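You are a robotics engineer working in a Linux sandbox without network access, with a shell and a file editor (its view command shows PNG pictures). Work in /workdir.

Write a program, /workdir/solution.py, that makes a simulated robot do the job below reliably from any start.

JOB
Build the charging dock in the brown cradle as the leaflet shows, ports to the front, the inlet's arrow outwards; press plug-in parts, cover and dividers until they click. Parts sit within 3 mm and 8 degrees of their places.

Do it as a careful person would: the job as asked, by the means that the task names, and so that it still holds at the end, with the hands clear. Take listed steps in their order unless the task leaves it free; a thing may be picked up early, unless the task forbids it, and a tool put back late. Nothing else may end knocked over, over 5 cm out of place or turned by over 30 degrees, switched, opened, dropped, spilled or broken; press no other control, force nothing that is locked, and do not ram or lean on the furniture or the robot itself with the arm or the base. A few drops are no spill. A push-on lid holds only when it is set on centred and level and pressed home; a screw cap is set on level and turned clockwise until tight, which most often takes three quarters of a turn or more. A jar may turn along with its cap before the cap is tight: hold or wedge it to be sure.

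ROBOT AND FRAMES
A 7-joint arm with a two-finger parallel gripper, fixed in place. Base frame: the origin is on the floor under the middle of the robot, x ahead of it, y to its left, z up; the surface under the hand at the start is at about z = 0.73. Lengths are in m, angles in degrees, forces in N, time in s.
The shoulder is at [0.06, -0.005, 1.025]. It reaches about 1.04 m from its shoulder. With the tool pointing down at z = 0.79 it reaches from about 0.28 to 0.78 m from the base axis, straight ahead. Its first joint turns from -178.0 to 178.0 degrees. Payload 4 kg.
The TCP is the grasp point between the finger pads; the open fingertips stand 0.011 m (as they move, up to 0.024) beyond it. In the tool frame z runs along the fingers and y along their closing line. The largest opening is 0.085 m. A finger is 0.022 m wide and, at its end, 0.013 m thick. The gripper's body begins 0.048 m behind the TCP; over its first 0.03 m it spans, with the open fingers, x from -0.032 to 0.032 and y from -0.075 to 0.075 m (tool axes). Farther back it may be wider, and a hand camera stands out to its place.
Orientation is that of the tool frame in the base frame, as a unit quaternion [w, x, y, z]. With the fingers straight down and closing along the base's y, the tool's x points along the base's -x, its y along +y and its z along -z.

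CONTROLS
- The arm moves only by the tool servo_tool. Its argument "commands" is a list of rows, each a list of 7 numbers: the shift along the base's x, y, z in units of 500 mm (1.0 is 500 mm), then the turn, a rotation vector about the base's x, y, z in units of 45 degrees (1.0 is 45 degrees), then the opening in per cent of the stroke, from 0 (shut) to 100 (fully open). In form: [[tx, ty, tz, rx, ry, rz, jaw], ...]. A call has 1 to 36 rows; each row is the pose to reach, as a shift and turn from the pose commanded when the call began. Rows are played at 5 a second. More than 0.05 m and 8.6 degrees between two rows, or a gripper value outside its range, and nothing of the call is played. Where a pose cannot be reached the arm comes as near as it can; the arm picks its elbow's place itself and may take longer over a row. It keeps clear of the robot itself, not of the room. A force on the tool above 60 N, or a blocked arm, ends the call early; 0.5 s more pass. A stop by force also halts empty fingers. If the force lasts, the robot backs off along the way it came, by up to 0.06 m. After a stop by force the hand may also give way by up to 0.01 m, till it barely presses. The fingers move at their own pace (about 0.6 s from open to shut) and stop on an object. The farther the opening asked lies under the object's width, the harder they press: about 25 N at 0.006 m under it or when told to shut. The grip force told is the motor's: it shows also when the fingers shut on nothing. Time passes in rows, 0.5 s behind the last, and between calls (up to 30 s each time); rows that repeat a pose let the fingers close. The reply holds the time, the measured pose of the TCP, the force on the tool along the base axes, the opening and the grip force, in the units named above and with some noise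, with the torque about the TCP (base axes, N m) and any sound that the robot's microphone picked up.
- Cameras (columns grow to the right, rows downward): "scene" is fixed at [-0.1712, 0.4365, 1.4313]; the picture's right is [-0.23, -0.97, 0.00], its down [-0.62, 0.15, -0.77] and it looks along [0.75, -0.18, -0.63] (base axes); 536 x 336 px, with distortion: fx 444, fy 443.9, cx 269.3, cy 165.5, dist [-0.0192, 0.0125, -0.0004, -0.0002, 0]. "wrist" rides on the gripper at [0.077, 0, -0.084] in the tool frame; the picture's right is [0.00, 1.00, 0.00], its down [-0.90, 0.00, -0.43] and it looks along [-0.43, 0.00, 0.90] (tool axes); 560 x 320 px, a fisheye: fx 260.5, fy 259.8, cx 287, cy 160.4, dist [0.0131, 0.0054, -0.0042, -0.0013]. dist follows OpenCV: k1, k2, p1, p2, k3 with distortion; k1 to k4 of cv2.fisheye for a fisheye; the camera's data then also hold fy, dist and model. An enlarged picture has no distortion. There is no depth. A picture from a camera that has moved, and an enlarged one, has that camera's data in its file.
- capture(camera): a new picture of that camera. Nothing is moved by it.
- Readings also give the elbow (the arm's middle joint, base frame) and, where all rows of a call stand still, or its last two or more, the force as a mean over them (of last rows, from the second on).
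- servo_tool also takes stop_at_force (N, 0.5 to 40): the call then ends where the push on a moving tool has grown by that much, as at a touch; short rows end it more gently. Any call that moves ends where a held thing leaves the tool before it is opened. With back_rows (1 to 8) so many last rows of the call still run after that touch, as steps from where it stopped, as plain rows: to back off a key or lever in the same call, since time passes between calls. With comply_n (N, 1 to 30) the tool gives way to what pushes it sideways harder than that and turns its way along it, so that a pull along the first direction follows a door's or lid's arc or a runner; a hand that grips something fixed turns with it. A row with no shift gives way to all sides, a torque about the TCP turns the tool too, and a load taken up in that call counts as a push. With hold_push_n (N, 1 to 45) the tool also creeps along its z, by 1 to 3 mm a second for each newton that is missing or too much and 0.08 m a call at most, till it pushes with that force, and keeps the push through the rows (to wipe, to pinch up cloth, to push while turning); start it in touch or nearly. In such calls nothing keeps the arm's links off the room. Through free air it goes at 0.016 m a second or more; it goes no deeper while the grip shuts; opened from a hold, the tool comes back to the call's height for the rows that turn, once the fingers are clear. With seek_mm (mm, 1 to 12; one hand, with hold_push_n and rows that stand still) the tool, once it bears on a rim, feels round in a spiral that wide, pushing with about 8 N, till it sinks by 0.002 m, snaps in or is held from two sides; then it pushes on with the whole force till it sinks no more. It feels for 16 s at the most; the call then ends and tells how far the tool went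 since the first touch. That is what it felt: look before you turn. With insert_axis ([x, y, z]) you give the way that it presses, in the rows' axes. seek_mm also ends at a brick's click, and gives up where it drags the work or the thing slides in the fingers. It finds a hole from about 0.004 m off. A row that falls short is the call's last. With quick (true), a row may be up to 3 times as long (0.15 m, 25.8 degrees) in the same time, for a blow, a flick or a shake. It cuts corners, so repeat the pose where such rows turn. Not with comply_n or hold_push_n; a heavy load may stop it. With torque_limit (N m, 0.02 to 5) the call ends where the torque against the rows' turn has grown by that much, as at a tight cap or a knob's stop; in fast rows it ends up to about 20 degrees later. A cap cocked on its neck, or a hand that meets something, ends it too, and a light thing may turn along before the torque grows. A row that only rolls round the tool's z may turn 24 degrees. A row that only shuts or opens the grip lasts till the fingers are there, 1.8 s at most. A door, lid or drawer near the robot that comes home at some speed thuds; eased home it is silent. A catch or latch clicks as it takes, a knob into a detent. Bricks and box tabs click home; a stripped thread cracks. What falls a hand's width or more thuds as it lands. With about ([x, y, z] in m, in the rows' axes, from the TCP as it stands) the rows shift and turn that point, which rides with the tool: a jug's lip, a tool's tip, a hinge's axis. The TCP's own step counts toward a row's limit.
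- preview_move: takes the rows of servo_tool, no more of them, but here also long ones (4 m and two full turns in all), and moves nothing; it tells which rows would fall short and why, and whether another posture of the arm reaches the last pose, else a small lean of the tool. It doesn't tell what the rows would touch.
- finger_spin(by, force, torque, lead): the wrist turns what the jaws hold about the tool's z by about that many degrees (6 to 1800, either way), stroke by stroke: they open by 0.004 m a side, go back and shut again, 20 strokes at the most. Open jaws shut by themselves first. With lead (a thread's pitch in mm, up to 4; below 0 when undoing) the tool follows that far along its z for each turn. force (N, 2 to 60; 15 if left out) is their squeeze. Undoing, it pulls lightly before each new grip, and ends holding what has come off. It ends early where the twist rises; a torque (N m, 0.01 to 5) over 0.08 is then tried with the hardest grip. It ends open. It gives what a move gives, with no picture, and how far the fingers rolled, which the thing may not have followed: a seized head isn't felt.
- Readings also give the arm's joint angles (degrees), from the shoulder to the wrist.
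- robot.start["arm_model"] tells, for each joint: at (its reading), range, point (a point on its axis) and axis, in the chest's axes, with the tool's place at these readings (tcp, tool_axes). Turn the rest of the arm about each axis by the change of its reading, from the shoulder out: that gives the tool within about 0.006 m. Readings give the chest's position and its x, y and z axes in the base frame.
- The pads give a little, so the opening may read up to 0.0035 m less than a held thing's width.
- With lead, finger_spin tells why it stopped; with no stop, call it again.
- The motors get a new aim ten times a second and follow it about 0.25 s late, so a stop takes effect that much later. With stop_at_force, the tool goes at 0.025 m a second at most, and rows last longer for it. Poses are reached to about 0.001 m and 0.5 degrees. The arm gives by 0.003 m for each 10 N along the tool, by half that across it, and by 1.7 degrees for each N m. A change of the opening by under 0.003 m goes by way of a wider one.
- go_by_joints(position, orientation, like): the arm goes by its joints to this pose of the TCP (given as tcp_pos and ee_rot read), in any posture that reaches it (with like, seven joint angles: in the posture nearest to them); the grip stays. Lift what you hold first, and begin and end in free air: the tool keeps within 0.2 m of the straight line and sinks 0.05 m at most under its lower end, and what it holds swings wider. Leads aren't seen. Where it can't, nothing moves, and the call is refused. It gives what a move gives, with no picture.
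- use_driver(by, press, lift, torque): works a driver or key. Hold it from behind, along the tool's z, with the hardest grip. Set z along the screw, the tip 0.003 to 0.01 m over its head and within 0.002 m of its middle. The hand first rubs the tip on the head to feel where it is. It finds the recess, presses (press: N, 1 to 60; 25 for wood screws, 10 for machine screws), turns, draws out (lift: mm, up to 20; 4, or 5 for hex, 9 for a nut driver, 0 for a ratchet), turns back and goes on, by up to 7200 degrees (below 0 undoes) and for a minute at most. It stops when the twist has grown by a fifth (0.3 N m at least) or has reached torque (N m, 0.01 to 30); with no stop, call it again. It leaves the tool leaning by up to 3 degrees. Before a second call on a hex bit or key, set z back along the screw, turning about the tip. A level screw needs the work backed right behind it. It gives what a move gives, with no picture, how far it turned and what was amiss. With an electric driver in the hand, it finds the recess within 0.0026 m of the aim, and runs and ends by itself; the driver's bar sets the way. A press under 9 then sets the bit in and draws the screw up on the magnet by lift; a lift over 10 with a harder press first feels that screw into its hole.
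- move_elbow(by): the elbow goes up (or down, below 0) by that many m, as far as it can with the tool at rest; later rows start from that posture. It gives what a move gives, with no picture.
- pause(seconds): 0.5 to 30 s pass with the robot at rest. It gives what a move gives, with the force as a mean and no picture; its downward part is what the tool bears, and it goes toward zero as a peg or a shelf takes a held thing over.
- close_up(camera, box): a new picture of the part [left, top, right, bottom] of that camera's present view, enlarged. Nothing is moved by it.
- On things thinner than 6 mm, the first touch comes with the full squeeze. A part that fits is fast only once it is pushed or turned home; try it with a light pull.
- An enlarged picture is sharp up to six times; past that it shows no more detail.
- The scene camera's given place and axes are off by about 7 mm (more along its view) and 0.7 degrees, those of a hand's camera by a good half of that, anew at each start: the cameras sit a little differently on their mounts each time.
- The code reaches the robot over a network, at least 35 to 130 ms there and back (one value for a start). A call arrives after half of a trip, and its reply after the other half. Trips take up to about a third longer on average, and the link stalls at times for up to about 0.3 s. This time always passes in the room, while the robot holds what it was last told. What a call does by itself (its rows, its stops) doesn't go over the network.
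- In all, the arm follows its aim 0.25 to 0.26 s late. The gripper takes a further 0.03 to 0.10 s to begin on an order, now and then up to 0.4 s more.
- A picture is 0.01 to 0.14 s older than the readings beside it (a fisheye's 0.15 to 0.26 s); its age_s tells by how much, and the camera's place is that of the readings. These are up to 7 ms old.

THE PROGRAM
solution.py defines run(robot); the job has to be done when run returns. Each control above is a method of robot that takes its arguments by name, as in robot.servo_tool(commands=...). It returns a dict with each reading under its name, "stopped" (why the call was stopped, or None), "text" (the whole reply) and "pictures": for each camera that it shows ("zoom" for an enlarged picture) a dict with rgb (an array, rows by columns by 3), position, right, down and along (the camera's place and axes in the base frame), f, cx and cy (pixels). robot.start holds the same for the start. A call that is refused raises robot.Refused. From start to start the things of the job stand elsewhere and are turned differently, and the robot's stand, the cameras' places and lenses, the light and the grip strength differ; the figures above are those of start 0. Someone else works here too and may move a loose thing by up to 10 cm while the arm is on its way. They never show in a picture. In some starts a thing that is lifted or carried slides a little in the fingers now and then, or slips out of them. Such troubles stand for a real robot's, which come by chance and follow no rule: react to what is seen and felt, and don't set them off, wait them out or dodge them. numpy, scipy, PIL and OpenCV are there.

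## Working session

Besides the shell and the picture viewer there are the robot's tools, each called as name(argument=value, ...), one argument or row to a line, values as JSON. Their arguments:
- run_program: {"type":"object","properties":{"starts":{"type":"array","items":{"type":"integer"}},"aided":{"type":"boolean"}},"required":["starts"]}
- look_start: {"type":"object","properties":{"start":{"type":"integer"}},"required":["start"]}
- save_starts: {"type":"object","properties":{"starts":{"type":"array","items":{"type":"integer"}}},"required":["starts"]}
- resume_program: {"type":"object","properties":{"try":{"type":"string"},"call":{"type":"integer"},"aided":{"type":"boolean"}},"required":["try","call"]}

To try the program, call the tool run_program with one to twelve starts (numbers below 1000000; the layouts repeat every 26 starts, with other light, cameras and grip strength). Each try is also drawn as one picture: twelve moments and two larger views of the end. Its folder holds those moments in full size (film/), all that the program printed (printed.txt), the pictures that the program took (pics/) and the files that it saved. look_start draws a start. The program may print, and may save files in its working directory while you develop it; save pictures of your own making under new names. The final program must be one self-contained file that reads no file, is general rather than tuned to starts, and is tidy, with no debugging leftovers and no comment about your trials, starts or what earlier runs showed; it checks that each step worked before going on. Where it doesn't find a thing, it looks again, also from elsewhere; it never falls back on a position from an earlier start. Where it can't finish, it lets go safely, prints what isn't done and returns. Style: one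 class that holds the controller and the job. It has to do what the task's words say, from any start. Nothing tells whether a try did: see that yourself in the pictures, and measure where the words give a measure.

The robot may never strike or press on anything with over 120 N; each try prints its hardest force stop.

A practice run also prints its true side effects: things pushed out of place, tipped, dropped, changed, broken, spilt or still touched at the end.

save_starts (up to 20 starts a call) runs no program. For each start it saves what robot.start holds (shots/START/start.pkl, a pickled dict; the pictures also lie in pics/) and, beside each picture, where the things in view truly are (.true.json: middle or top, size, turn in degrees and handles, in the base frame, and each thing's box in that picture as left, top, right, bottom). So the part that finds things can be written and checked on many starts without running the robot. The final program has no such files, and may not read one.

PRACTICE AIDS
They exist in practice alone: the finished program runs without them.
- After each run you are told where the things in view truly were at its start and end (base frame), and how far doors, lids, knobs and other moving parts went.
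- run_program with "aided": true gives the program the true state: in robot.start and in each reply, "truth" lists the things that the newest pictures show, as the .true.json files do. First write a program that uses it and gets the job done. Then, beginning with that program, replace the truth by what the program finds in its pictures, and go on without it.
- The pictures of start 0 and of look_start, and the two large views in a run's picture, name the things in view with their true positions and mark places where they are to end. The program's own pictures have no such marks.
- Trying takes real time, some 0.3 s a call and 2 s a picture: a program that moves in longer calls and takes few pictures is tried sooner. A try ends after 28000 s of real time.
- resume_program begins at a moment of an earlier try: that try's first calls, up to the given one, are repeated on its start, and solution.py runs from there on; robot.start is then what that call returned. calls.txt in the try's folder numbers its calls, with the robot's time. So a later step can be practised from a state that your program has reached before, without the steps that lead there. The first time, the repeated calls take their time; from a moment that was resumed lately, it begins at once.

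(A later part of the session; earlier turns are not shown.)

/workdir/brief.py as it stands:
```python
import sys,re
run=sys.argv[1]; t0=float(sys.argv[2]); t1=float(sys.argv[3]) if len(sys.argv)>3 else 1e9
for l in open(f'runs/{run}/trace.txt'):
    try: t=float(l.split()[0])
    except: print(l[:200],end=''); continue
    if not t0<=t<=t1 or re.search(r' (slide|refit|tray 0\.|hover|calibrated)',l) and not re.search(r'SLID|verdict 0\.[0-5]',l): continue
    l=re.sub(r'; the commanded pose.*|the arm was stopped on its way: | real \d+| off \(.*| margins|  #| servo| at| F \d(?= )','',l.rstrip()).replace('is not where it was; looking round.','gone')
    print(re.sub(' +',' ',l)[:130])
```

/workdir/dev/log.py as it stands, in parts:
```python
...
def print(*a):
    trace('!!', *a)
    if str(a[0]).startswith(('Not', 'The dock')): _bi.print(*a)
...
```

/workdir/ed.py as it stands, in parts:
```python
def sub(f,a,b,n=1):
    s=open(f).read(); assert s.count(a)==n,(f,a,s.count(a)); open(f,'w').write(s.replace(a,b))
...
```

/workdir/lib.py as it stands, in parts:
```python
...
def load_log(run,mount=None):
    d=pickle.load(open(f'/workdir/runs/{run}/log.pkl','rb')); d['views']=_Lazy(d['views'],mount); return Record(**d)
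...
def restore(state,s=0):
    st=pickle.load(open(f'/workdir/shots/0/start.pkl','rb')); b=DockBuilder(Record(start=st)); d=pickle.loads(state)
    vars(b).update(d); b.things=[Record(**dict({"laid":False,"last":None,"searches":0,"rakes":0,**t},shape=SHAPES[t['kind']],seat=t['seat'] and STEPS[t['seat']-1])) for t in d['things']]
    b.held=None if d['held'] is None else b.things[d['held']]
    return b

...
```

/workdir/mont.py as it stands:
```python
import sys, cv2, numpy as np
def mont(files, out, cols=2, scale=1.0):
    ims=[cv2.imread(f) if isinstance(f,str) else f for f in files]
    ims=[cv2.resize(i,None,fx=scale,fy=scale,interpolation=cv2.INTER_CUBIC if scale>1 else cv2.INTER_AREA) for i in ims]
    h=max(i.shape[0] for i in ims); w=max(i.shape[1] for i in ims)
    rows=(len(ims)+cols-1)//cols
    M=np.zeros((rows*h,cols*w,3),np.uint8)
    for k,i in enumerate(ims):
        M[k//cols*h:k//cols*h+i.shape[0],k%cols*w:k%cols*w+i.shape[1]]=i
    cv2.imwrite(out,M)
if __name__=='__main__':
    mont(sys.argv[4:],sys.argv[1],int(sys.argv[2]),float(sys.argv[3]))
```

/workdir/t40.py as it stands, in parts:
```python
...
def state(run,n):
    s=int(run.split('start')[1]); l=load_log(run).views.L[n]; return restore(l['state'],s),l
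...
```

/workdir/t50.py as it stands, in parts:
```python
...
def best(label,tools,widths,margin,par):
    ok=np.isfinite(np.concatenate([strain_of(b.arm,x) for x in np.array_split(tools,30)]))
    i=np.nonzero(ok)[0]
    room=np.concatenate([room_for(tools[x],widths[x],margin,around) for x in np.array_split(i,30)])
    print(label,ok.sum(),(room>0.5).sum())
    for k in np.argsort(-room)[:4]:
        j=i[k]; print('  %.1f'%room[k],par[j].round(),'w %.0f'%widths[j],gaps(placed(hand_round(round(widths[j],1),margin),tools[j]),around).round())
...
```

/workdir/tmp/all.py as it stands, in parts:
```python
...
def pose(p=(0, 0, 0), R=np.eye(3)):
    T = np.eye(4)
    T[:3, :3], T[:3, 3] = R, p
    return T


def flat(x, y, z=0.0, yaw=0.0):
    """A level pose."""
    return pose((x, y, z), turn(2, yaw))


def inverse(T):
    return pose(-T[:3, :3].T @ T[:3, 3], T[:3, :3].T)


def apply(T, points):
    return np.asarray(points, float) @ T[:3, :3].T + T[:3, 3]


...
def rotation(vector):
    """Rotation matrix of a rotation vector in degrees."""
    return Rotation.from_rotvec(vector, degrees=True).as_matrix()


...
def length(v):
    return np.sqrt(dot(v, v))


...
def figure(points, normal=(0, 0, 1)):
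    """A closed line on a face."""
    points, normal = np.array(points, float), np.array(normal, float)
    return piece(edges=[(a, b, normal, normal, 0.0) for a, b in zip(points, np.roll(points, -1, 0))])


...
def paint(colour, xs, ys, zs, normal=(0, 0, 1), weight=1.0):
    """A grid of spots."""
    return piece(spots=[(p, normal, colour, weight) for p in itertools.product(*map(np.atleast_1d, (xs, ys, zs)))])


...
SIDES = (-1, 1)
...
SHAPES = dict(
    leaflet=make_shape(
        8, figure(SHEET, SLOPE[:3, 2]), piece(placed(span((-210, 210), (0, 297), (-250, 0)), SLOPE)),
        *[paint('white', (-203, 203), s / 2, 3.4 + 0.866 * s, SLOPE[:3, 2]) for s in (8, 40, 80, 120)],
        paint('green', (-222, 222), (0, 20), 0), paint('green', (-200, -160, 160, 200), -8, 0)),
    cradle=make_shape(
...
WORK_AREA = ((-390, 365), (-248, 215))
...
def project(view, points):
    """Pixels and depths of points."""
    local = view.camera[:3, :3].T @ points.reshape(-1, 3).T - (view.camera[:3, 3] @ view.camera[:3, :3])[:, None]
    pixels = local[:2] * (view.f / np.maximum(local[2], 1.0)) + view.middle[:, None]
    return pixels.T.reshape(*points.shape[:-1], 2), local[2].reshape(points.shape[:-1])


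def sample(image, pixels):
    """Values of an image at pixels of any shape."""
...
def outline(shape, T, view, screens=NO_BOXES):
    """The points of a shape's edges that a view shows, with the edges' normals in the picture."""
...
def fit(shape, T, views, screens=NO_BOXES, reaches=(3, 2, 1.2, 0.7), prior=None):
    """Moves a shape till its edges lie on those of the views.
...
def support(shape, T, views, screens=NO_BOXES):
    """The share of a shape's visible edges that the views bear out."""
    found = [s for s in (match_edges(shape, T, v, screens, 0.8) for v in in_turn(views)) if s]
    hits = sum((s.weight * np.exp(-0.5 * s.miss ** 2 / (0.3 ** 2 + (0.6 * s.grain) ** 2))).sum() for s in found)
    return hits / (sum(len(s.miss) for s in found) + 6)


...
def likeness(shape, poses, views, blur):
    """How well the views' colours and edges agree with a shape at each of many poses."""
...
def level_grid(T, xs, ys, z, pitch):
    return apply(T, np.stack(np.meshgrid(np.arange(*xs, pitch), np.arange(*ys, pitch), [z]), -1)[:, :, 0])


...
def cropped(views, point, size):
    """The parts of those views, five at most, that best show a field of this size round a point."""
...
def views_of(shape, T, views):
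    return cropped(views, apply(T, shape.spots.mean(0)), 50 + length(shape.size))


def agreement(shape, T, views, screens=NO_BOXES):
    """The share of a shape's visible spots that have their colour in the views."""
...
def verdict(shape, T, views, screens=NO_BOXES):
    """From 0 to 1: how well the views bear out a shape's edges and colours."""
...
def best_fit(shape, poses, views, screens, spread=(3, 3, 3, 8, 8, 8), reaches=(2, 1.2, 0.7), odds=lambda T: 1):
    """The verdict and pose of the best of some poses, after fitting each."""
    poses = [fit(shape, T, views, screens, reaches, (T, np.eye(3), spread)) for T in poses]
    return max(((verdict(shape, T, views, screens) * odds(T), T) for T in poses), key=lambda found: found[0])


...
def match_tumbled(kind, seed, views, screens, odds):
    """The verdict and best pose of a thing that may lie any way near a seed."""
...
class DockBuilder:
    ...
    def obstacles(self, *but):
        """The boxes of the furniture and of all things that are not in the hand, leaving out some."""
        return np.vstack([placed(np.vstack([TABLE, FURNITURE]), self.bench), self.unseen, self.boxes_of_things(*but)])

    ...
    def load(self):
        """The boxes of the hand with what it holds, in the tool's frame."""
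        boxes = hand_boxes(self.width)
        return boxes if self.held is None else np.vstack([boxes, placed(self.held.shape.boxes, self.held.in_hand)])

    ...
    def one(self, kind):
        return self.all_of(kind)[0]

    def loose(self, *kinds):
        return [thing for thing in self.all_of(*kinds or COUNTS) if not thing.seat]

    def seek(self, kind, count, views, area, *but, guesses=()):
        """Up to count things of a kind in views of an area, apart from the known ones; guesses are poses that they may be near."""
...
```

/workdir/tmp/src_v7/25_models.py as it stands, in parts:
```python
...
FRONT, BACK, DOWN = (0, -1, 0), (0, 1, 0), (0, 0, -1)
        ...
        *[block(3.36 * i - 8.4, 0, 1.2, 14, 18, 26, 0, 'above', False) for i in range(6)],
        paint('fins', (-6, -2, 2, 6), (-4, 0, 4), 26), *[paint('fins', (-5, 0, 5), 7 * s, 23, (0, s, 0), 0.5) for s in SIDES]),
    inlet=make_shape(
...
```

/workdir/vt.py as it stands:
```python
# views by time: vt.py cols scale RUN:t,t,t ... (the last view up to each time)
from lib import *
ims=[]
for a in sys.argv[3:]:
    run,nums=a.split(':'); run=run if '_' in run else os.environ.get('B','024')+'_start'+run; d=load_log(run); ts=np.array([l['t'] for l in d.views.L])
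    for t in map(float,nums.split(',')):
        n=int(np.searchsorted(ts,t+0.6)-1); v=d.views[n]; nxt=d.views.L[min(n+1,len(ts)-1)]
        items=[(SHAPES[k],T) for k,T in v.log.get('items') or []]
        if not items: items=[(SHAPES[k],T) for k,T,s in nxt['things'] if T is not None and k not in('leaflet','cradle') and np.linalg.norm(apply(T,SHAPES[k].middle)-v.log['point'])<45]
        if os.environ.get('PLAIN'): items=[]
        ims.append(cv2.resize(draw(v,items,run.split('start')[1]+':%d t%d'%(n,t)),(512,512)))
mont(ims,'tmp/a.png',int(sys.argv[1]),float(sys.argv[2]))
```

```bash
cd /workdir; cat > t70.py <<'E'
from t40 import *
run='031_start62'; d=load_log(run); L=d.views.L
for n in range(78,len(L)): print(n,round(L[n]['t']),apply(inverse(restore(L[n]['state'],62).bench),L[n]['point']).round(),round(L[n]['size'])) if n<135 and L[n]['size']!=280 else 0
b,l=state(run,121); Bi=inverse(b.bench); sh=SHAPES['sink']
views=[d.views[n] for n in (119,120,121,126)]
for t in b.loose('sink'): t.pose=None
scr=b.obstacles()[1:]
seed=apply(b.bench,(-3,-61,15)); near=cropped(views,seed,75)
s,T=match_tumbled('sink',seed,near,scr,lambda T:1)
print(s,apply(Bi@T,sh.middle),(Bi@T)[:3,:3],[('%.2f/%.2f'%(support(sh,T,[v],scr),agreement(sh,T,[v],scr))) for v in near])
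pickle.dump(T,open('tmp/sinkT.pkl','wb'))
ims=[]
for v in near:
    im=cv2.resize(np.ascontiguousarray(v.rgb[:,:,::-1]),None,fx=2,fy=2,interpolation=cv2.INTER_CUBIC)
    for q in outline(sh,T,v).pixels: cv2.circle(im,tuple(int(round((c*2+.5)*16)) for c in q),22,(0,255,255),-1,cv2.LINE_AA,4)
    ims.append(cv2.resize(im,(600,600)))
mont(ims,'tmp/a.png',2,1)
E
python3 t70.py
```

```text
78 702 [ -55. -221.   14.] 86
79 722 [-29. -27.  15.] 330
80 729 [-29. -27.  15.] 330
81 736 [-29. -27.  15.] 330
82 752 [ -3. -37.  25.] 86
83 758 [ -3. -37.  25.] 86
84 777 [ -3. -37.  25.] 86
97 883 [-56. -12.  25.] 86
98 888 [-56. -12.  25.] 86
99 909 [-55. -13.  25.] 86
100 929 [-55. -13.  15.] 330
101 936 [-55. -13.  15.] 330
102 943 [-55. -13.  15.] 330
103 958 [  1. -16.  34.] 86
104 965 [  1. -16.  34.] 86
105 979 [  1. -16.  34.] 86
118 1085 [ -1. -58.  21.] 86
119 1090 [ -1. -58.  21.] 86
120 1110 [ -1. -58.  21.] 86
121 1122 [ -8. -85.  75.] 86
122 1134 [ -8. -85.  15.] 330
123 1138 [ -8. -85.  15.] 330
124 1146 [ -8. -85.  15.] 330
125 1180 [  0. -58.  23.] 86
126 1188 [  0. -58.  23.] 86
127 1201 [  2. -10.  46.] 86
0.5116725135497466 [ -3.41 -53.38  14.06] [[ 0.4   0.82  0.42]
 [ 0.01 -0.46  0.89]
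 [ 0.92 -0.35 -0.19]] ['0.34/0.00', '0.37/0.67', '0.48/0.52', '0.37/0.00']
```

View /workdir/tmp/a.png

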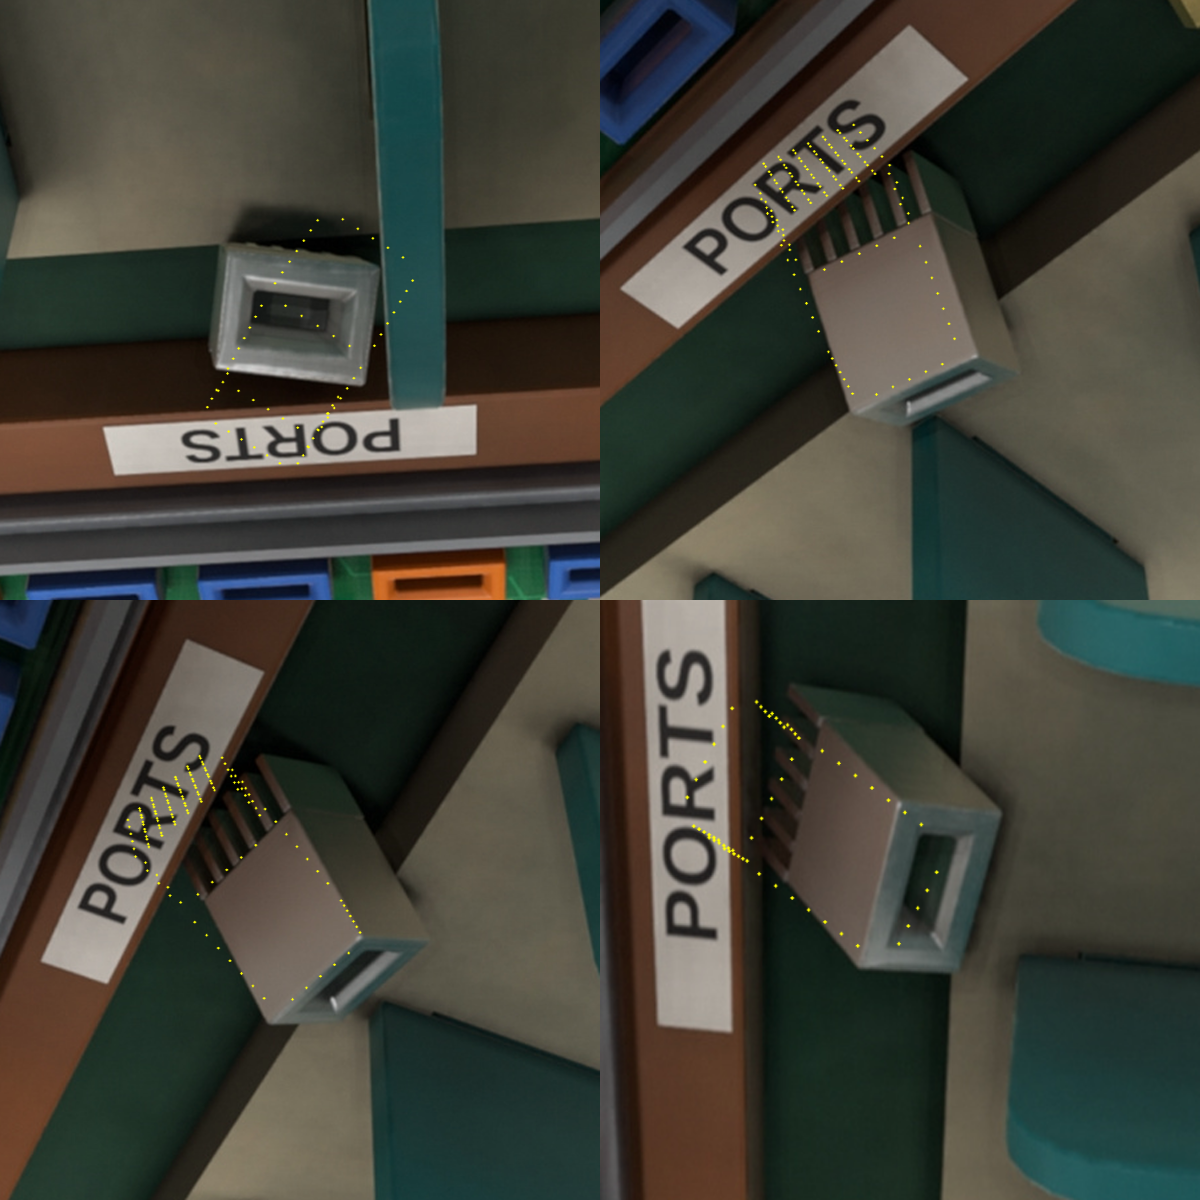

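```bash
cd /workdir; cat > t71.py <<'E'
from t40 import *
from scipy.optimize import least_squares
run='031_start62'; d=load_log(run); L=d.views.L
b,l=state(run,121); Bi=inverse(b.bench); sh=SHAPES['sink']
views=[d.views[n] for n in (119,120,121,126)]
for t in b.loose('sink'): t.pose=None
scr=b.obstacles()[1:]
seed=apply(b.bench,(-3,-61,15)); near=cropped(views,seed,75)
obs={0:[(219,243),(379,265),(364,385),(211,367)],1:[(249,414),(378,359),(417,374),(207,274),(331,214)],2:[(268,422),(360,338),(425,340),(290,212)],3:[(300,202),(400,211),(352,370),(262,366)]}
C=np.array([(a*9,c*7,z) for a in SIDES for c in SIDES for z in (0,18)],float)
def res(x):
    T=pose(seed+x[:3],rotation(x[3:])); out=[]
    for i,ps in obs.items():
        P=project(near[i],apply(T,C))[0]*600/near[i].size
        for p in ps: out.append(np.linalg.norm(P-p,axis=1).min())
    return np.array(out)
rng=np.random.default_rng(0); best=None
for k in range(60):
    r=least_squares(res,np.r_[0,0,0,np.degrees(Rotation.random(random_state=k).as_rotvec())],max_nfev=40)
    T=pose(seed+r.x[:3],rotation(r.x[3:]))
    if T[2,2]<0 and (best is None or r.cost<best[0]): best=(r.cost,T)
T=best[1]; print(best[0]); T=fit(sh,T,near,scr,(1.2,.7,.7))
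print(verdict(sh,T,near,scr),apply(Bi@T,sh.middle),(Bi@T)[:3,:3],[('%.2f/%.2f'%(support(sh,T,[v],scr),agreement(sh,T,[v],scr))) for v in near])
W=pickle.load(open('tmp/sinkT.pkl','rb'))
for blur in (3,2,1,0.5): print(blur,likeness(sh,np.array([T,W]),near,blur))
pickle.dump(T,open('tmp/sinkTrue.pkl','wb'))
ims=[]
for v in near:
    im=cv2.resize(np.ascontiguousarray(v.rgb[:,:,::-1]),None,fx=2,fy=2,interpolation=cv2.INTER_CUBIC)
    for q in outline(sh,T,v).pixels: cv2.circle(im,tuple(int(round((c*2+.5)*16)) for c in q),22,(0,255,255),-1,cv2.LINE_AA,4)
    ims.append(cv2.resize(im,(500,500)))
# rectified underside
for v in (near[0],near[3]):
    g=np.stack(np.meshgrid(np.linspace(-12.5,12.5,500),np.linspace(-12.5,12.5,500),[0]),-1)[:,:,0]
    im=sample(np.ascontiguousarray(v.rgb[:,:,::-1]),project(v,apply(T,g))[0]).copy()
    for k in range(-12,13): cv2.line(im,(250+20*k,0),(250+20*k,15 if k%5 else 40),(0,255,255)); cv2.line(im,(0,250+20*k),(15 if k%5 else 40,250+20*k),(0,255,255))
    ims.append(im)
mont(ims,'tmp/a.png',3,1)
E
python3 t71.py
```

```text
118.90979412344015
0.3196056208433244 [ -1.63 -60.15  15.19] [[ 0.97 -0.19  0.16]
 [-0.25 -0.78  0.58]
 [ 0.02 -0.6  -0.8 ]] ['0.60/0.00', '0.78/0.12', '0.67/0.01', '0.73/0.00']
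3 [0.45 0.98]
2 [0.49 1.03]
1 [0.5  1.09]
0.5 [0.46 1.07]
```

View /workdir/tmp/a.png

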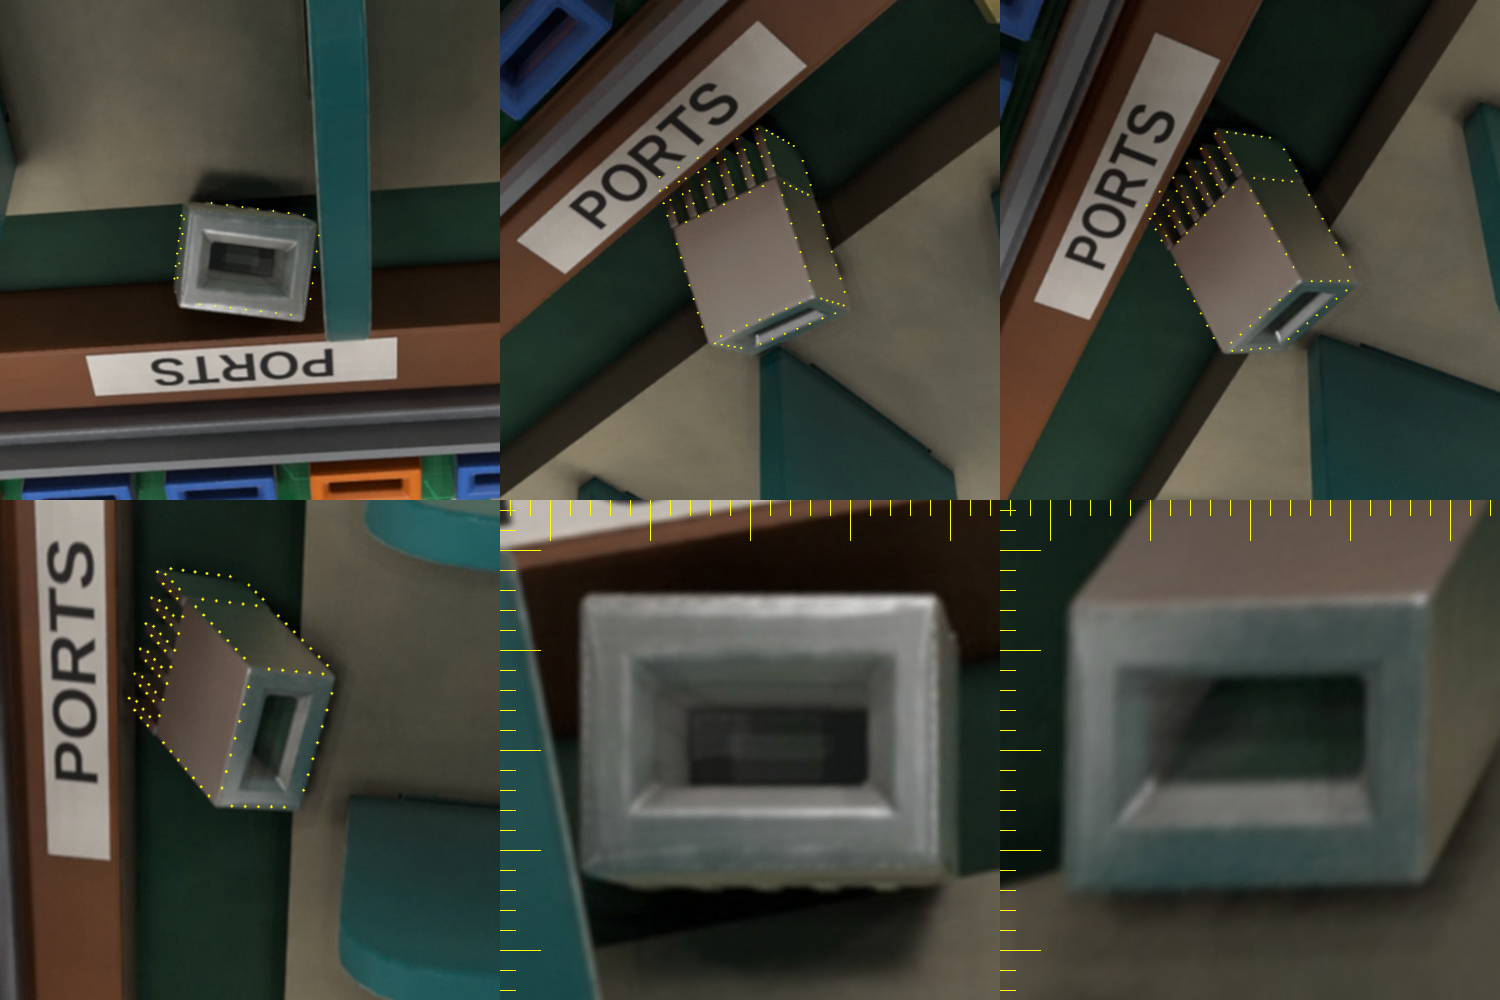

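```bash
cd /workdir; grep -a -l "sink has slipped\|sink.*slipped" runs/*/printed.txt; for f in runs/0{23,24,25,26,27,28,29,30,31}*/trace.txt; do grep -a -H "found sink" $f | grep -v "1\. *\]$" | head -4 | cut -c1-150; done 2>/dev/null | head -60; ls runs/*/log.pkl | wc -l; cat t59.py
```

```text
runs/023_start10/trace.txt:  59 found sink 0.83 [317. 348. 744.]
runs/023_start10/trace.txt:  59 found sink 0.79 [353. 303. 744.]
runs/023_start11/trace.txt: 115 found sink 0.69 [375. 539. 756.]
runs/023_start11/trace.txt: 295 found sink 0.86 [ 77. 666. 744.]
runs/023_start13/trace.txt:  60 found sink 0.73 [380. 442. 744.]
runs/023_start13/trace.txt:  60 found sink 0.64 [255. 347. 744.]
runs/023_start14/trace.txt:  65 found sink 0.89 [514. 381. 752.]
runs/023_start14/trace.txt:  65 found sink 0.83 [183. 429. 744.]
runs/023_start15/trace.txt:  65 found sink 0.84 [708. 196. 752.]
runs/023_start15/trace.txt:  65 found sink 0.64 [603.   3. 744.]
runs/023_start4/trace.txt:  63 found sink 0.73 [190. 477. 744.]
runs/023_start4/trace.txt:  63 found sink 0.62 [227. 562. 743.]
runs/023_start6/trace.txt:  69 found sink 0.85 [434. 452. 744.]
runs/023_start6/trace.txt:  69 found sink 0.56 [ 66. 586. 743.]
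runs/023_start7/trace.txt:  65 found sink 0.80 [124. 412. 744.]
runs/023_start7/trace.txt:  65 found sink 0.75 [211. 631. 737.]
runs/023_start8/trace.txt:  67 found sink 0.85 [511.  99. 743.]
runs/023_start8/trace.txt:  67 found sink 0.78 [452. 148. 744.]
runs/023_start9/trace.txt:  64 found sink 0.65 [342. 505. 748.]
runs/023_start9/trace.txt:  64 found sink 0.65 [598. 326. 755.]
runs/023_start9/trace.txt: 280 found sink 0.63 [420. 246. 744.]
runs/023_start9/trace.txt: 280 found sink 0.56 [340. 507. 744.]
runs/024_start1/trace.txt:  61 found sink 0.84 [463.  -4. 744.]
runs/024_start1/trace.txt:  61 found sink 0.59 [598. -92. 755.]
runs/024_start1/trace.txt:1088 found sink 0.85 [731. 225. 744.]
runs/024_start10/trace.txt:  61 found sink 0.84 [317. 348. 744.]
runs/024_start10/trace.txt:  61 found sink 0.79 [353. 303. 744.]
runs/024_start14/trace.txt:  66 found sink 0.89 [514. 381. 752.]
runs/024_start14/trace.txt:  66 found sink 0.83 [182. 428. 744.]
runs/024_start15/trace.txt:  69 found sink 0.83 [708. 195. 752.]
runs/024_start15/trace.txt:  69 found sink 0.64 [603.   3. 744.]
runs/024_start16/trace.txt:  65 found sink 0.87 [540.  49. 744.]
runs/024_start16/trace.txt:  65 found sink 0.77 [405. 358. 744.]
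runs/024_start17/trace.txt:  60 found sink 0.90 [587. 328. 744.]
runs/024_start17/trace.txt:  60 found sink 0.78 [482. 143. 745.]
runs/024_start18/trace.txt:  67 found sink 0.76 [237. 412. 742.]
runs/024_start18/trace.txt:  67 found sink 0.58 [356. 637. 752.]
runs/024_start19/trace.txt:  68 found sink 0.66 [456. 596. 743.]
runs/024_start19/trace.txt:  68 found sink 0.61 [277. 457. 744.]
runs/024_start4/trace.txt:  64 found sink 0.72 [190. 477. 744.]
runs/024_start4/trace.txt:  64 found sink 0.63 [227. 562. 744.]
runs/024_start9/trace.txt:  66 found sink 0.64 [344. 504. 745.]
runs/024_start9/trace.txt:  66 found sink 0.62 [598. 326. 755.]
runs/024_start9/trace.txt: 310 found sink 0.69 [420. 247. 745.]
runs/030_start22/trace.txt:  68 found sink 0.59 [ -7. -38.  25.] [ 1.   -0.02 -0.05]
runs/030_start24/trace.txt:  59 found sink 0.67 [-130.   20.   19.] [-0.82 -0.06  0.57]
runs/030_start25/trace.txt:  64 found sink 0.74 [ -13. -220.    7.] [ 0.03 -1.   -0.03]
runs/030_start28/trace.txt:  66 found sink 0.65 [  4. -32.  26.] [-1.    0.   -0.08]
runs/030_start28/trace.txt: 151 found sink 0.49 [-141.  -11.   14.] [ 0.25 -0.12  0.96]
runs/030_start28/trace.txt: 280 found sink 0.72 [-352. -131.   13.] [-0.13  0.03  0.99]
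runs/030_start31/trace.txt:  55 found sink 0.51 [370. -84.   9.] [ 1.   -0.02 -0.07]
runs/030_start31/trace.txt: 575 found sink 0.45 [ 462. -123.   43.] [-0.93 -0.36 -0.03]
runs/030_start31/trace.txt: 718 found sink 0.46 [ 363. -155.   10.] [ 0.99 -0.06 -0.14]
runs/030_start31/trace.txt: 785 found sink 0.51 [-48.  20.  25.] [1.   0.04 0.02]
runs/031_start62/trace.txt: 736 found sink 0.55 [ -3. -37.  25.] [-1.   -0.07  0.  ]
runs/031_start62/trace.txt: 849 found sink 0.53 [-56. -12.  25.] [-0.96 -0.21 -0.18]
runs/031_start62/trace.txt: 943 found sink 0.53 [  1. -16.  34.] [-1.    0.09 -0.02]
runs/031_start62/trace.txt:1051 found sink 0.50 [ -1. -58.  21.] [-0.96 -0.13  0.24]
runs/031_start76/trace.txt: 676 found sink 0.37 [449.  84.  60.] [-0.7  -0.03 -0.72]
runs/031_start77/trace.txt:  70 found sink 0.52 [  1. -32.  26.] [ 0.99  0.07 -0.13]
75
# regression of the first stock-taking: t59.py RUN...
from lib import *
import lib
lib.trace=lambda *a: log.append(a)
for run in sys.argv[1:]:
    L=load_log(run).views.L; n=[i for i,l in enumerate(L) if l['size']<250 and i>12][0]
    if 'state' not in L[n]: continue
    b=restore(L[n]['state'],int(run.split('start')[1])%26); d=load_log(run,L[n]['mount']); views=d.views[:13]; log=[]
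    old=[(t.kind,t.pose) for t in b.loose()]
    for t in b.loose(): t.pose=None
    b.mirages={}; t0=time.time(); b.take_stock(views); out=[]
    for t in b.loose():
        if t.pose is None: out.append(t.kind+' missing'); continue
        e=min(np.abs(np.sort(apply(t.pose,t.shape.hull),0)-np.sort(apply(T,t.shape.hull),0)).max() for k,T in old if k==t.kind and T is not None)
        if e>2.5: out.append('%s off %.0f'%(t.kind,e))
    print(run,'n',n,'%.0fs'%(time.time()-t0),out,'low',[(a[1],a[2]) for a in log if a[0]=='found' and float(a[2])<0.68],flush=True)
```

```bash
cd /workdir; cat > t72.py <<'E'
# sink finder regression: first surveys, inspections, and the leaning sink of 62
from t40 import *
import lib
sh=SHAPES['sink']
def surveys(runs):
  for run in runs:
    L=load_log(run).views.L; n=[i for i,l in enumerate(L) if l['size']<250 and i>12][0]
    b=restore(L[n]['state'],int(run.split('start')[1])%26); d=load_log(run,L[n]['mount']); views=d.views[:13]; Bi=inverse(b.bench)
    old=[t.pose for t in b.loose('sink') if t.pose is not None]
    for t in b.loose('sink'): t.pose=None
    b.mirages={}; t0=time.time(); f=b.seek('sink',2,views,level_grid(b.bench,*WORK_AREA,0,3))
    print(run,'%.0fs'%(time.time()-t0),*['%.2f e%.0f z%.1f'%(s,min(np.abs(np.sort(apply(T,sh.hull),0)-np.sort(apply(U,sh.hull),0)).max() for U in old),T[2,2]) for s,T in f],sep=' | ',flush=True)
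def inspections(runs):
  for run in runs:
    d=load_log(run); L=d.views.L; out=[]
    for n in range(14,len(L)-1):
        if L[n]['size']==86 and L[n-1]['size']==86 and L[n-2]['size']!=86:
            b=restore(L[n+1]['state']); c=[t for t in b.loose('sink') if t.pose is not None and length(apply(t.pose,sh.middle)-L[n]['point'])<8]
            if c:
                v=d.views[n-1:n+1]; scr=b.obstacles(c[0])[1:]; s,T=best_fit(sh,[c[0].pose],v,scr); out.append('%.2f(%.2f,%.2f)'%(s,support(sh,T,v,scr),agreement(sh,T,v,scr)))
    print(run,*out,flush=True)
def leaning():
    run='031_start62'; true=pickle.load(open('tmp/sinkTrue.pkl','rb'))
    for nums in ((79,80,81),(100,101,102),(122,123,124),(118,119),(125,126),range(85,97),range(106,118)):
        b,l=state(run,nums[-1]); d=load_log(run); views=[d.views[n] for n in nums]; b.mirages={}; Bi=inverse(b.bench)
        ts=b.loose('sink'); th=min(ts,key=lambda t:0 if t.pose is None else length(apply(t.pose,sh.middle)-true[:3,3])); th.pose=None
        reach=143 if l['size']>300 else l['size']/3; t0=time.time()
        area=level_grid(b.bench,*WORK_AREA,0,3) if len(nums)>5 else level_grid(flat(*l['point'][:2],b.bench[2,3]),*[(-reach,reach)]*2,0,3 if l['size']>300 else 2)
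        f=b.seek('sink',1,views,area,th,guesses=[] if th.last is None else [th.last]); near=views_of(sh,true,views); scr=b.obstacles(th)[1:]
        print(nums,'true %.2f like %.2f'%(best_fit(sh,[true],near,scr)[0],likeness(sh,true[None],near,2)[0]),*['%.2f %s %s'%(s,apply(Bi@T,sh.middle).round(),T[2,:3]) for s,T in f],'%.0fs'%(time.time()-t0),flush=True)
R=sorted(r.split('/')[1] for r in glob.glob('runs/03[01]_*/log.pkl'))
if __name__=='__main__':
    if 'l' in sys.argv[1]: leaning()
    if 'i' in sys.argv[1]: inspections(R)
    if 's' in sys.argv[1]: surveys(R[int(sys.argv[2])::int(sys.argv[3])] if sys.argv[2:] else R)
E
(python3 t72.py li > tmp/sink_old_li.txt 2>&1 &) ; sleep 2; python3 t72.py s > tmp/sink_old_s.txt 2>&1; cat tmp/sink_old_li.txt tmp/sink_old_s.txt
```

```text
(79, 80, 81) true 0.30 like 0.18 0.51 [ -3. -38.  25.] [ 1.    0.06 -0.  ] 19s
(100, 101, 102) true 0.22 like 0.19 0.53 [  1. -16.  34.] [ 1.   -0.09 -0.02] 18s
(122, 123, 124) true 0.25 like 0.29 0.56 [ -2. -48.  25.] [1.   0.03 0.03] 18s
(118, 119) true 0.00 like 0.42 0.50 [  5. -50.  27.] [-0.97 -0.19  0.13] 5s
(125, 126) true 0.19 like 0.55 0.57 [  3. -10.  45.] [ 0.92 -0.3   0.24] 5s
range(85, 97) true 0.43 like 0.39 0.52 [ -2. -37.  25.] [-1.   -0.01  0.06] 23s
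range(106, 118) true 0.38 like 0.32 0.51 [ -1. -58.  21.] [-0.96 -0.13  0.25] 23s
030_start20 0.89(0.87,0.93) 0.91(0.90,0.93) 0.90(0.89,0.92)
030_start21 0.91(0.92,0.90) 0.88(0.86,0.93)
030_start22 0.88(0.84,0.95) 0.92(0.92,0.93)
030_start23 0.88(0.85,0.96) 0.92(0.92,0.93)
030_start24 0.87(0.83,0.96) 0.00(0.20,0.00)
030_start25
030_start28 0.02(0.12,0.00) 0.92(0.91,0.95) 0.89(0.87,0.93) 0.88(0.86,0.92)
030_start29 0.84(0.80,0.93) 0.90(0.89,0.92)
030_start31 0.90(0.87,0.95) 0.00(0.11,0.00) 0.41(0.39,0.45) 0.93(0.91,0.96) 0.80(0.73,0.96) 0.88(0.84,0.96) 0.76(0.68,0.96) 0.78(0.70,0.96) 0.91(0.88,0.96) 0.89(0.86,0.96)
030_start53 0.90(0.88,0.93) 0.91(0.90,0.93)
031_start54 0.88(0.85,0.95) 0.89(0.87,0.91)
031_start56 0.92(0.90,0.96) 0.92(0.92,0.93)
031_start57 0.89(0.87,0.94) 0.88(0.86,0.92)
031_start61 0.87(0.82,0.96) 0.88(0.86,0.92)
031_start62 0.91(0.88,0.96) 0.89(0.88,0.93) 0.47(0.35,0.81) 0.54(0.43,0.83) 0.51(0.43,0.69) 0.42(0.40,0.46) 0.22(0.25,0.17) 0.59(0.59,0.60) 0.41(0.39,0.47) 0.32(0.42,0.19) 0.41(0.29,0.78) 0.40(0.36,0.50) 0.22(0.22,0.23) 0.46(0.40,0.60) 0.36(0.35,0.39)
031_start66 0.89(0.86,0.96) 0.85(0.81,0.94) 0.88(0.85,0.93)
031_start68 0.92(0.90,0.95) 0.91(0.91,0.92)
031_start69 0.89(0.87,0.93) 0.90(0.90,0.91)
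031_start74 0.93(0.91,0.96) 0.90(0.88,0.92)
031_start76 0.92(0.90,0.96) 0.07(0.15,0.02) 0.91(0.90,0.93)
031_start77 0.62(0.57,0.75) 0.54(0.46,0.75) 0.89(0.87,0.93) 0.71(0.79,0.57)
031_start79 0.90(0.88,0.95) 0.77(0.70,0.93)
030_start20 | 9s | 0.83 e0 z1.0 | 0.69 e0 z1.0
030_start21 | 11s | 0.88 e0 z1.0 | 0.82 e0 z1.0
030_start22 | 19s | 0.62 e2 z1.0 | 0.54 e262 z0.0
030_start23 | 11s | 0.83 e0 z1.0 | 0.76 e0 z1.0
030_start24 | 19s | 0.85 e0 z1.0 | 0.62 e1 z0.6
030_start25 | 8s | 0.85 e0 z1.0 | 0.75 e0 z-0.0
030_start28 | 20s | 0.86 e0 z1.0 | 0.63 e303 z1.0
030_start29 | 19s | 0.73 e1 z1.0 | 0.66 e1 z1.0
030_start31 | 17s | 0.74 e260 z1.0 | 0.66 e1 z1.0
030_start53 | 7s | 0.77 e1 z1.0 | 0.70 e0 z1.0
031_start54 | 16s | 0.85 e0 z1.0 | 0.67 e1 z1.0
031_start56 | 7s | 0.88 e0 z1.0 | 0.85 e0 z1.0
031_start57 | 17s | 0.68 e0 z1.0 | 0.63 e0 z1.0
031_start61 | 6s | 0.82 e0 z1.0 | 0.80 e0 z1.0
031_start62 | 8s | 0.82 e0 z1.0 | 0.78 e1 z1.0
031_start66 | 21s | 0.72 e0 z1.0 | 0.63 e0 z1.0
031_start68 | 8s | 0.80 e0 z1.0 | 0.80 e0 z1.0
031_start69 | 5s | 0.88 e0 z1.0 | 0.83 e0 z1.0
Traceback (most recent call last):
  File "/workdir/t72.py", line 35, in <module>
    if 's' in sys.argv[1]: surveys(R[int(sys.argv[2])::int(sys.argv[3])] if sys.argv[2:] else R)
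                           ~~~~~~~^^^^^^^^^^^^^^^^^^^^^^^^^^^^^^^^^^^^^^^^^^^^^^^^^^^^^^^^^^^^^^
  File "/workdir/t72.py", line 12, in surveys
    print(run,'%.0fs'%(time.time()-t0),*['%.2f e%.0f z%.1f'%(s,min(np.abs(np.sort(apply(T,sh.hull),0)-np.sort(apply(U,sh.hull),0)).max() for U in old),T[2,2]) for s,T in f],sep=' | ',flush=True)
                                                               ~~~^^^^^^^^^^^^^^^^^^^^^^^^^^^^^^^^^^^^^^^^^^^^^^^^^^^^^^^^^^^^^^^^^^^^^^^^^^^^^^^^^^^^
ValueError: min() iterable argument is empty
```

```bash
cd /workdir; cp -r src tmp/src_v7b; python3 - <<'E'
from ed import *
sub('src/25_models.py',"""        paint('fins', (-6, -2, 2, 6), (-4, 0, 4), 26), *[paint('fins', (-5, 0, 5), 7 * s, 23, (0, s, 0), 0.5) for s in SIDES]),""",
"""        figure([(-6.6, -3.9, 0), (6.6, -3.9, 0), (6.6, 3.9, 0), (-6.6, 3.9, 0)], DOWN), paint('rough', (-5, 0, 5), (-3, 3), 0, DOWN),
        paint('fins', (-6, -2, 2, 6), (-4, 0, 4), 26), *[paint('rough', (-5, 0, 5), 7 * s, 22, (0, s, 0)) for s in SIDES],
        *[paint('rough', (-4, 4), 7 * s, (6, 12), (0, s, 0), -1) for s in SIDES],
        *[paint('rough', 9 * s, (-2, 2), (6, 12), (s, 0, 0), -1) for s in SIDES]),""")
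E
sed -i 's/for U in old),T/for U in old or [np.eye(4)]),T/' t72.py
(python3 t72.py i > tmp/sink_new_i.txt 2>&1 &) ; sleep 2; python3 t72.py l; cat tmp/sink_new_i.txt
```

```text
(79, 80, 81) true 0.67 like 0.79 0.55 [  0. -60.  15.] [ 0.14 -0.42 -0.9 ] 21s
(100, 101, 102) true 0.66 like 0.81 0.60 [ -1. -60.  15.] [-0.02  0.56 -0.83] 41s
(122, 123, 124) true 0.70 like 0.92 0.52 [ 4. 11. 25.] [ 0.99 -0.13 -0.02] 42s
(118, 119) true 0.83 like 1.18 0.76 [ -2. -60.  16.] [-0.01 -0.58 -0.82] 5s
(125, 126) true 0.84 like 1.29 0.78 [ -2. -61.  15.] [-0.    0.58 -0.82] 3s
range(85, 97) true 0.75 like 0.96 0.46 [ -5. -70.  16.] [-0.07 -0.13 -0.99] 20s
range(106, 118) true 0.71 like 0.90 0.66 [ -2. -60.  15.] [ 0.01 -0.58 -0.82] 27s
030_start20 0.88(0.87,0.90) 0.90(0.90,0.91) 0.87(0.89,0.84)
030_start21 0.90(0.92,0.88) 0.85(0.86,0.83)
030_start22 0.87(0.84,0.93) 0.89(0.92,0.85)
030_start23 0.88(0.85,0.96) 0.89(0.92,0.84)
030_start24 0.86(0.83,0.93) 0.00(0.20,0.00)
030_start25
030_start28 0.12(0.12,0.13) 0.90(0.91,0.89) 0.88(0.87,0.91) 0.85(0.86,0.85)
030_start29 0.83(0.80,0.89) 0.88(0.89,0.86)
030_start31 0.88(0.87,0.90) 0.19(0.10,0.69) 0.43(0.39,0.51) 0.90(0.91,0.89) 0.79(0.73,0.93) 0.84(0.84,0.83) 0.73(0.68,0.83) 0.76(0.70,0.89) 0.89(0.88,0.91) 0.87(0.86,0.90)
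030_start53 0.89(0.88,0.91) 0.88(0.90,0.84)
031_start54 0.86(0.85,0.88) 0.86(0.87,0.85)
031_start56 0.90(0.90,0.89) 0.89(0.92,0.84)
031_start57 0.88(0.87,0.90) 0.86(0.86,0.87)
031_start61 0.85(0.82,0.91) 0.86(0.86,0.85)
031_start62 0.88(0.88,0.87) 0.88(0.88,0.88) 0.40(0.35,0.52) 0.44(0.43,0.45) 0.41(0.43,0.38) 0.41(0.40,0.41) 0.26(0.25,0.27) 0.52(0.55,0.45) 0.40(0.39,0.43) 0.28(0.42,0.13) 0.32(0.28,0.41) 0.33(0.36,0.28) 0.28(0.24,0.37) 0.41(0.40,0.42) 0.33(0.35,0.30)
031_start66 0.87(0.86,0.89) 0.84(0.81,0.90) 0.86(0.85,0.86)
031_start68 0.89(0.90,0.87) 0.90(0.91,0.87)
031_start69 0.87(0.87,0.86) 0.88(0.90,0.83)
031_start74 0.91(0.91,0.93) 0.87(0.88,0.85)
031_start76 0.91(0.90,0.93) 0.17(0.15,0.21) 0.89(0.90,0.88)
031_start77 0.65(0.57,0.86) 0.48(0.42,0.62) 0.88(0.87,0.89) 0.82(0.78,0.90)
031_start79 0.89(0.88,0.92) 0.75(0.70,0.86)
```

```bash
cd /workdir; (python3 t72.py s > tmp/sink_new_s.txt 2>&1 &); cat > t73.py <<'E'
from t40 import *
run='031_start79'; d=load_log(run); ts=np.array([l['t'] for l in d.views.L])
for t in (884,911,965):
    n=int(np.searchsorted(ts,t+0.6)-1); b,l=state(run,n+1); Bi=inverse(b.bench)
    th=min([t for t in b.loose('blue') if t.pose is not None],key=lambda t:np.linalg.norm(apply(t.pose,t.shape.middle)-l['point']))
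    print(t,apply(th.pose,th.shape.middle),apply(Bi@th.pose,th.shape.middle),'\n',(Bi@th.pose)[:3,:3],'shoulder',apply(Bi,b.arm.shoulder),length((apply(th.pose,th.shape.middle)-b.arm.shoulder)[:2]))
    print([(t.kind,apply(Bi@t.pose,t.shape.middle).round()) for t in b.loose() if t.pose is not None and length((t.pose-th.pose)[:3,3])<160], b.one('leaflet').pose[:3,3]-b.bench[:3,3])
E
python3 t73.py; python3 brief.py 031_start79 700 890 | cut -c1-200; B=031 python3 vt.py 3 0.8 79:878,884,911; for r in runs/02[4-9]_start1 runs/030_start53 ; do grep -a "rake" $r/trace.txt; done
```

```text
884 [949.39 -57.11 737.49] [-270.63  177.17    7.53] 
 [[-0.   -0.01 -1.  ]
 [-1.   -0.04  0.  ]
 [-0.04  1.   -0.01]] shoulder [ 316.99 -492.89  294.83] 891.2302775682166
[('blue', array([-271.,  177.,    8.]))] [ 43.28 -43.39   0.5 ]
911 [963.43 -60.68 736.85] [-278.03  189.63    6.89] 
 [[ 0.01  0.01 -1.  ]
 [-1.   -0.04 -0.01]
 [-0.04  1.    0.01]] shoulder [ 316.99 -492.89  294.83] 905.4765170514311
[('blue', array([-278.,  190.,    7.]))] [ 43.28 -43.39   0.5 ]
965 [951.46 -58.7  737.48] [-270.97  179.76    7.51] 
 [[ 0.1   0.   -0.99]
 [-0.99 -0.04 -0.1 ]
 [-0.04  1.    0.  ]] shoulder [ 316.99 -492.89  294.83] 893.4005675993805
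[('blue', array([-271.,  180.,    8.]))] [ 43.28 -43.39   0.5 ]
 717 gripped blue width 17.9 for 18.0
 726 422 stop3 [-0.1 0.2 0.2] w 17.9 touch
 728 put blue (-0.2 0.2 0.2 | -0.0 0.3 0.2)
 743 inspect blue 0.93 lead 0.14
 743 plan blue > board cost 3.1 w 14.0 [6. 6.] tilts 0 0
 761 gripped blue width 14.0 for 14.0
 783 451 stop4 [0.5 0.5 4.9] w 14.0 touch
 785 452 stop10 [0.1 0.1 1.7] w 14.0 touch snap
 787 put blue (-0.1 0.0 1.7 | 0.1 -0.1 0.0)
 792 after blue (-0.7 -0.3 0.0 | 0.0 -0.0 0.0) 0.82 0.88 lead 0.00 view 78
 792 === step 11 blue call 457
 813 inspect blue 0.87 lead 0.19
 813 rake blue [893. -37. 760.] [922. -45. 760.] [ 0.49 -0.57 -0.66]
 884 inspect blue 0.92 lead 0.28
 884 !! Trouble: there is no way to grip the blue
 884 === step 11 blue call 485
 924 rake blue [938. -66. 765.] [867.   5. 765.] [ 0.56 -0.64 -0.53]
1030 rake blue [938. -42. 759.] [867.  28. 759.] [ 0.52 -0.48 -0.71]
1072 rake blue [938. -42. 758.] [868.  28. 758.] [ 0.52 -0.48 -0.71]
1116 rake blue [938. -43. 758.] [868.  28. 758.] [ 0.52 -0.48 -0.71]
1158 rake blue [938. -43. 758.] [868.  28. 758.] [ 0.52 -0.48 -0.71]
1203 rake blue [939. -43. 758.] [868.  28. 758.] [ 0.52 -0.48 -0.71]
1246 rake blue [938. -43. 758.] [867.  28. 758.] [ 0.52 -0.48 -0.71]
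1288 rake blue [939. -43. 758.] [868.  28. 758.] [ 0.52 -0.48 -0.71]
1331 rake blue [939. -43. 758.] [868.  28. 758.] [ 0.52 -0.48 -0.71]
1373 rake blue [938. -42. 759.] [867.  28. 759.] [ 0.52 -0.48 -0.71]
1415 rake blue [939. -43. 758.] [868.  28. 758.] [ 0.52 -0.48 -0.71]
1458 rake blue [938. -43. 758.] [868.  28. 758.] [ 0.52 -0.48 -0.71]
1503 rake blue [938. -43. 758.] [868.  28. 758.] [ 0.52 -0.48 -0.71]
1545 rake blue [938. -42. 758.] [867.  28. 758.] [ 0.52 -0.48 -0.71]
1587 rake blue [938. -42. 758.] [868.  28. 758.] [ 0.52 -0.48 -0.71]
1629 rake blue [938. -43. 758.] [868.  28. 758.] [ 0.52 -0.48 -0.71]
1672 rake blue [938. -42. 758.] [868.  28. 758.] [ 0.52 -0.48 -0.71]
1715 rake blue [939. -43. 758.] [868.  28. 758.] [ 0.52 -0.48 -0.71]
1759 rake blue [938. -42. 759.] [867.  28. 759.] [ 0.52 -0.48 -0.71]
1801 rake blue [938. -43. 758.] [868.  28. 758.] [ 0.52 -0.48 -0.71]
1843 rake blue [938. -43. 758.] [868.  28. 758.] [ 0.52 -0.48 -0.71]
1885 rake blue [939. -43. 758.] [868.  28. 758.] [ 0.52 -0.48 -0.71]
1928 rake blue [939. -43. 758.] [868.  28. 758.] [ 0.52 -0.48 -0.71]
1972 rake blue [938. -42. 759.] [867.  28. 759.] [ 0.52 -0.48 -0.71]
2015 rake blue [939. -43. 758.] [868.  28. 758.] [ 0.52 -0.48 -0.71]
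2058 rake blue [938. -42. 759.] [867.  28. 759.] [ 0.52 -0.48 -0.71]
2104 rake blue [939. -43. 758.] [868.  28. 758.] [ 0.52 -0.48 -0.71]
2147 rake blue [938. -43. 758.] [868.  28. 758.] [ 0.52 -0.48 -0.71]
2191 rake blue [939. -43. 758.] [868.  28. 758.] [ 0.52 -0.48 -0.71]
2234 rake blue [939. -43. 758.] [868.  28. 758.] [ 0.52 -0.48 -0.71]
2277 rake blue [938. -42. 758.] [868.  28. 758.] [ 0.52 -0.48 -0.71]
2320 rake blue [939. -42. 758.] [868.  28. 758.] [ 0.52 -0.48 -0.71]
2362 rake blue [938. -42. 758.] [868.  28. 758.] [ 0.52 -0.48 -0.71]
2404 rake blue [939. -43. 758.] [868.  28. 758.] [ 0.52 -0.48 -0.71]
2446 rake blue [938. -42. 758.] [867.  28. 758.] [ 0.52 -0.48 -0.71]
2489 rake blue [939. -43. 758.] [868.  28. 758.] [ 0.52 -0.48 -0.71]
2534 rake blue [939. -43. 758.] [868.  28. 758.] [ 0.52 -0.48 -0.71]
2579 rake blue [938. -43. 758.] [868.  28. 758.] [ 0.52 -0.48 -0.71]
2622 rake blue [938. -43. 758.] [868.  28. 758.] [ 0.52 -0.48 -0.71]
2664 rake blue [939. -43. 758.] [868.  28. 758.] [ 0.52 -0.48 -0.71]
2709 rake blue [938. -42. 759.] [867.  29. 759.] [ 0.52 -0.48 -0.71]
2751 rake blue [938. -43. 758.] [868.  28. 758.] [ 0.52 -0.48 -0.71]
2795 rake blue [938. -42. 758.] [868.  28. 758.] [ 0.52 -0.48 -0.71]
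2837 rake blue [938. -42. 758.] [868.  28. 758.] [ 0.52 -0.48 -0.71]
2879 rake blue [938. -42. 759.] [867.  29. 759.] [ 0.52 -0.48 -0.71]
2921 rake blue [939. -43. 758.] [868.  28. 758.] [ 0.52 -0.48 -0.71]
2963 rake blue [939. -43. 758.] [868.  28. 758.] [ 0.52 -0.48 -0.71]
3006 rake blue [938. -42. 759.] [867.  28. 759.] [ 0.52 -0.48 -0.71]
3048 rake blue [939. -43. 758.] [868.  28. 758.] [ 0.52 -0.48 -0.71]
3090 rake blue [938. -43. 758.] [867.  28. 758.] [ 0.52 -0.48 -0.71]
3132 rake blue [938. -42. 759.] [867.  28. 759.] [ 0.52 -0.48 -0.71]
3173 rake blue [939. -43. 758.] [868.  28. 758.] [ 0.52 -0.48 -0.71]
3216 rake blue [938. -43. 758.] [868.  28. 758.] [ 0.52 -0.48 -0.71]
3259 rake blue [939. -43. 758.] [868.  28. 758.] [ 0.52 -0.48 -0.71]
```

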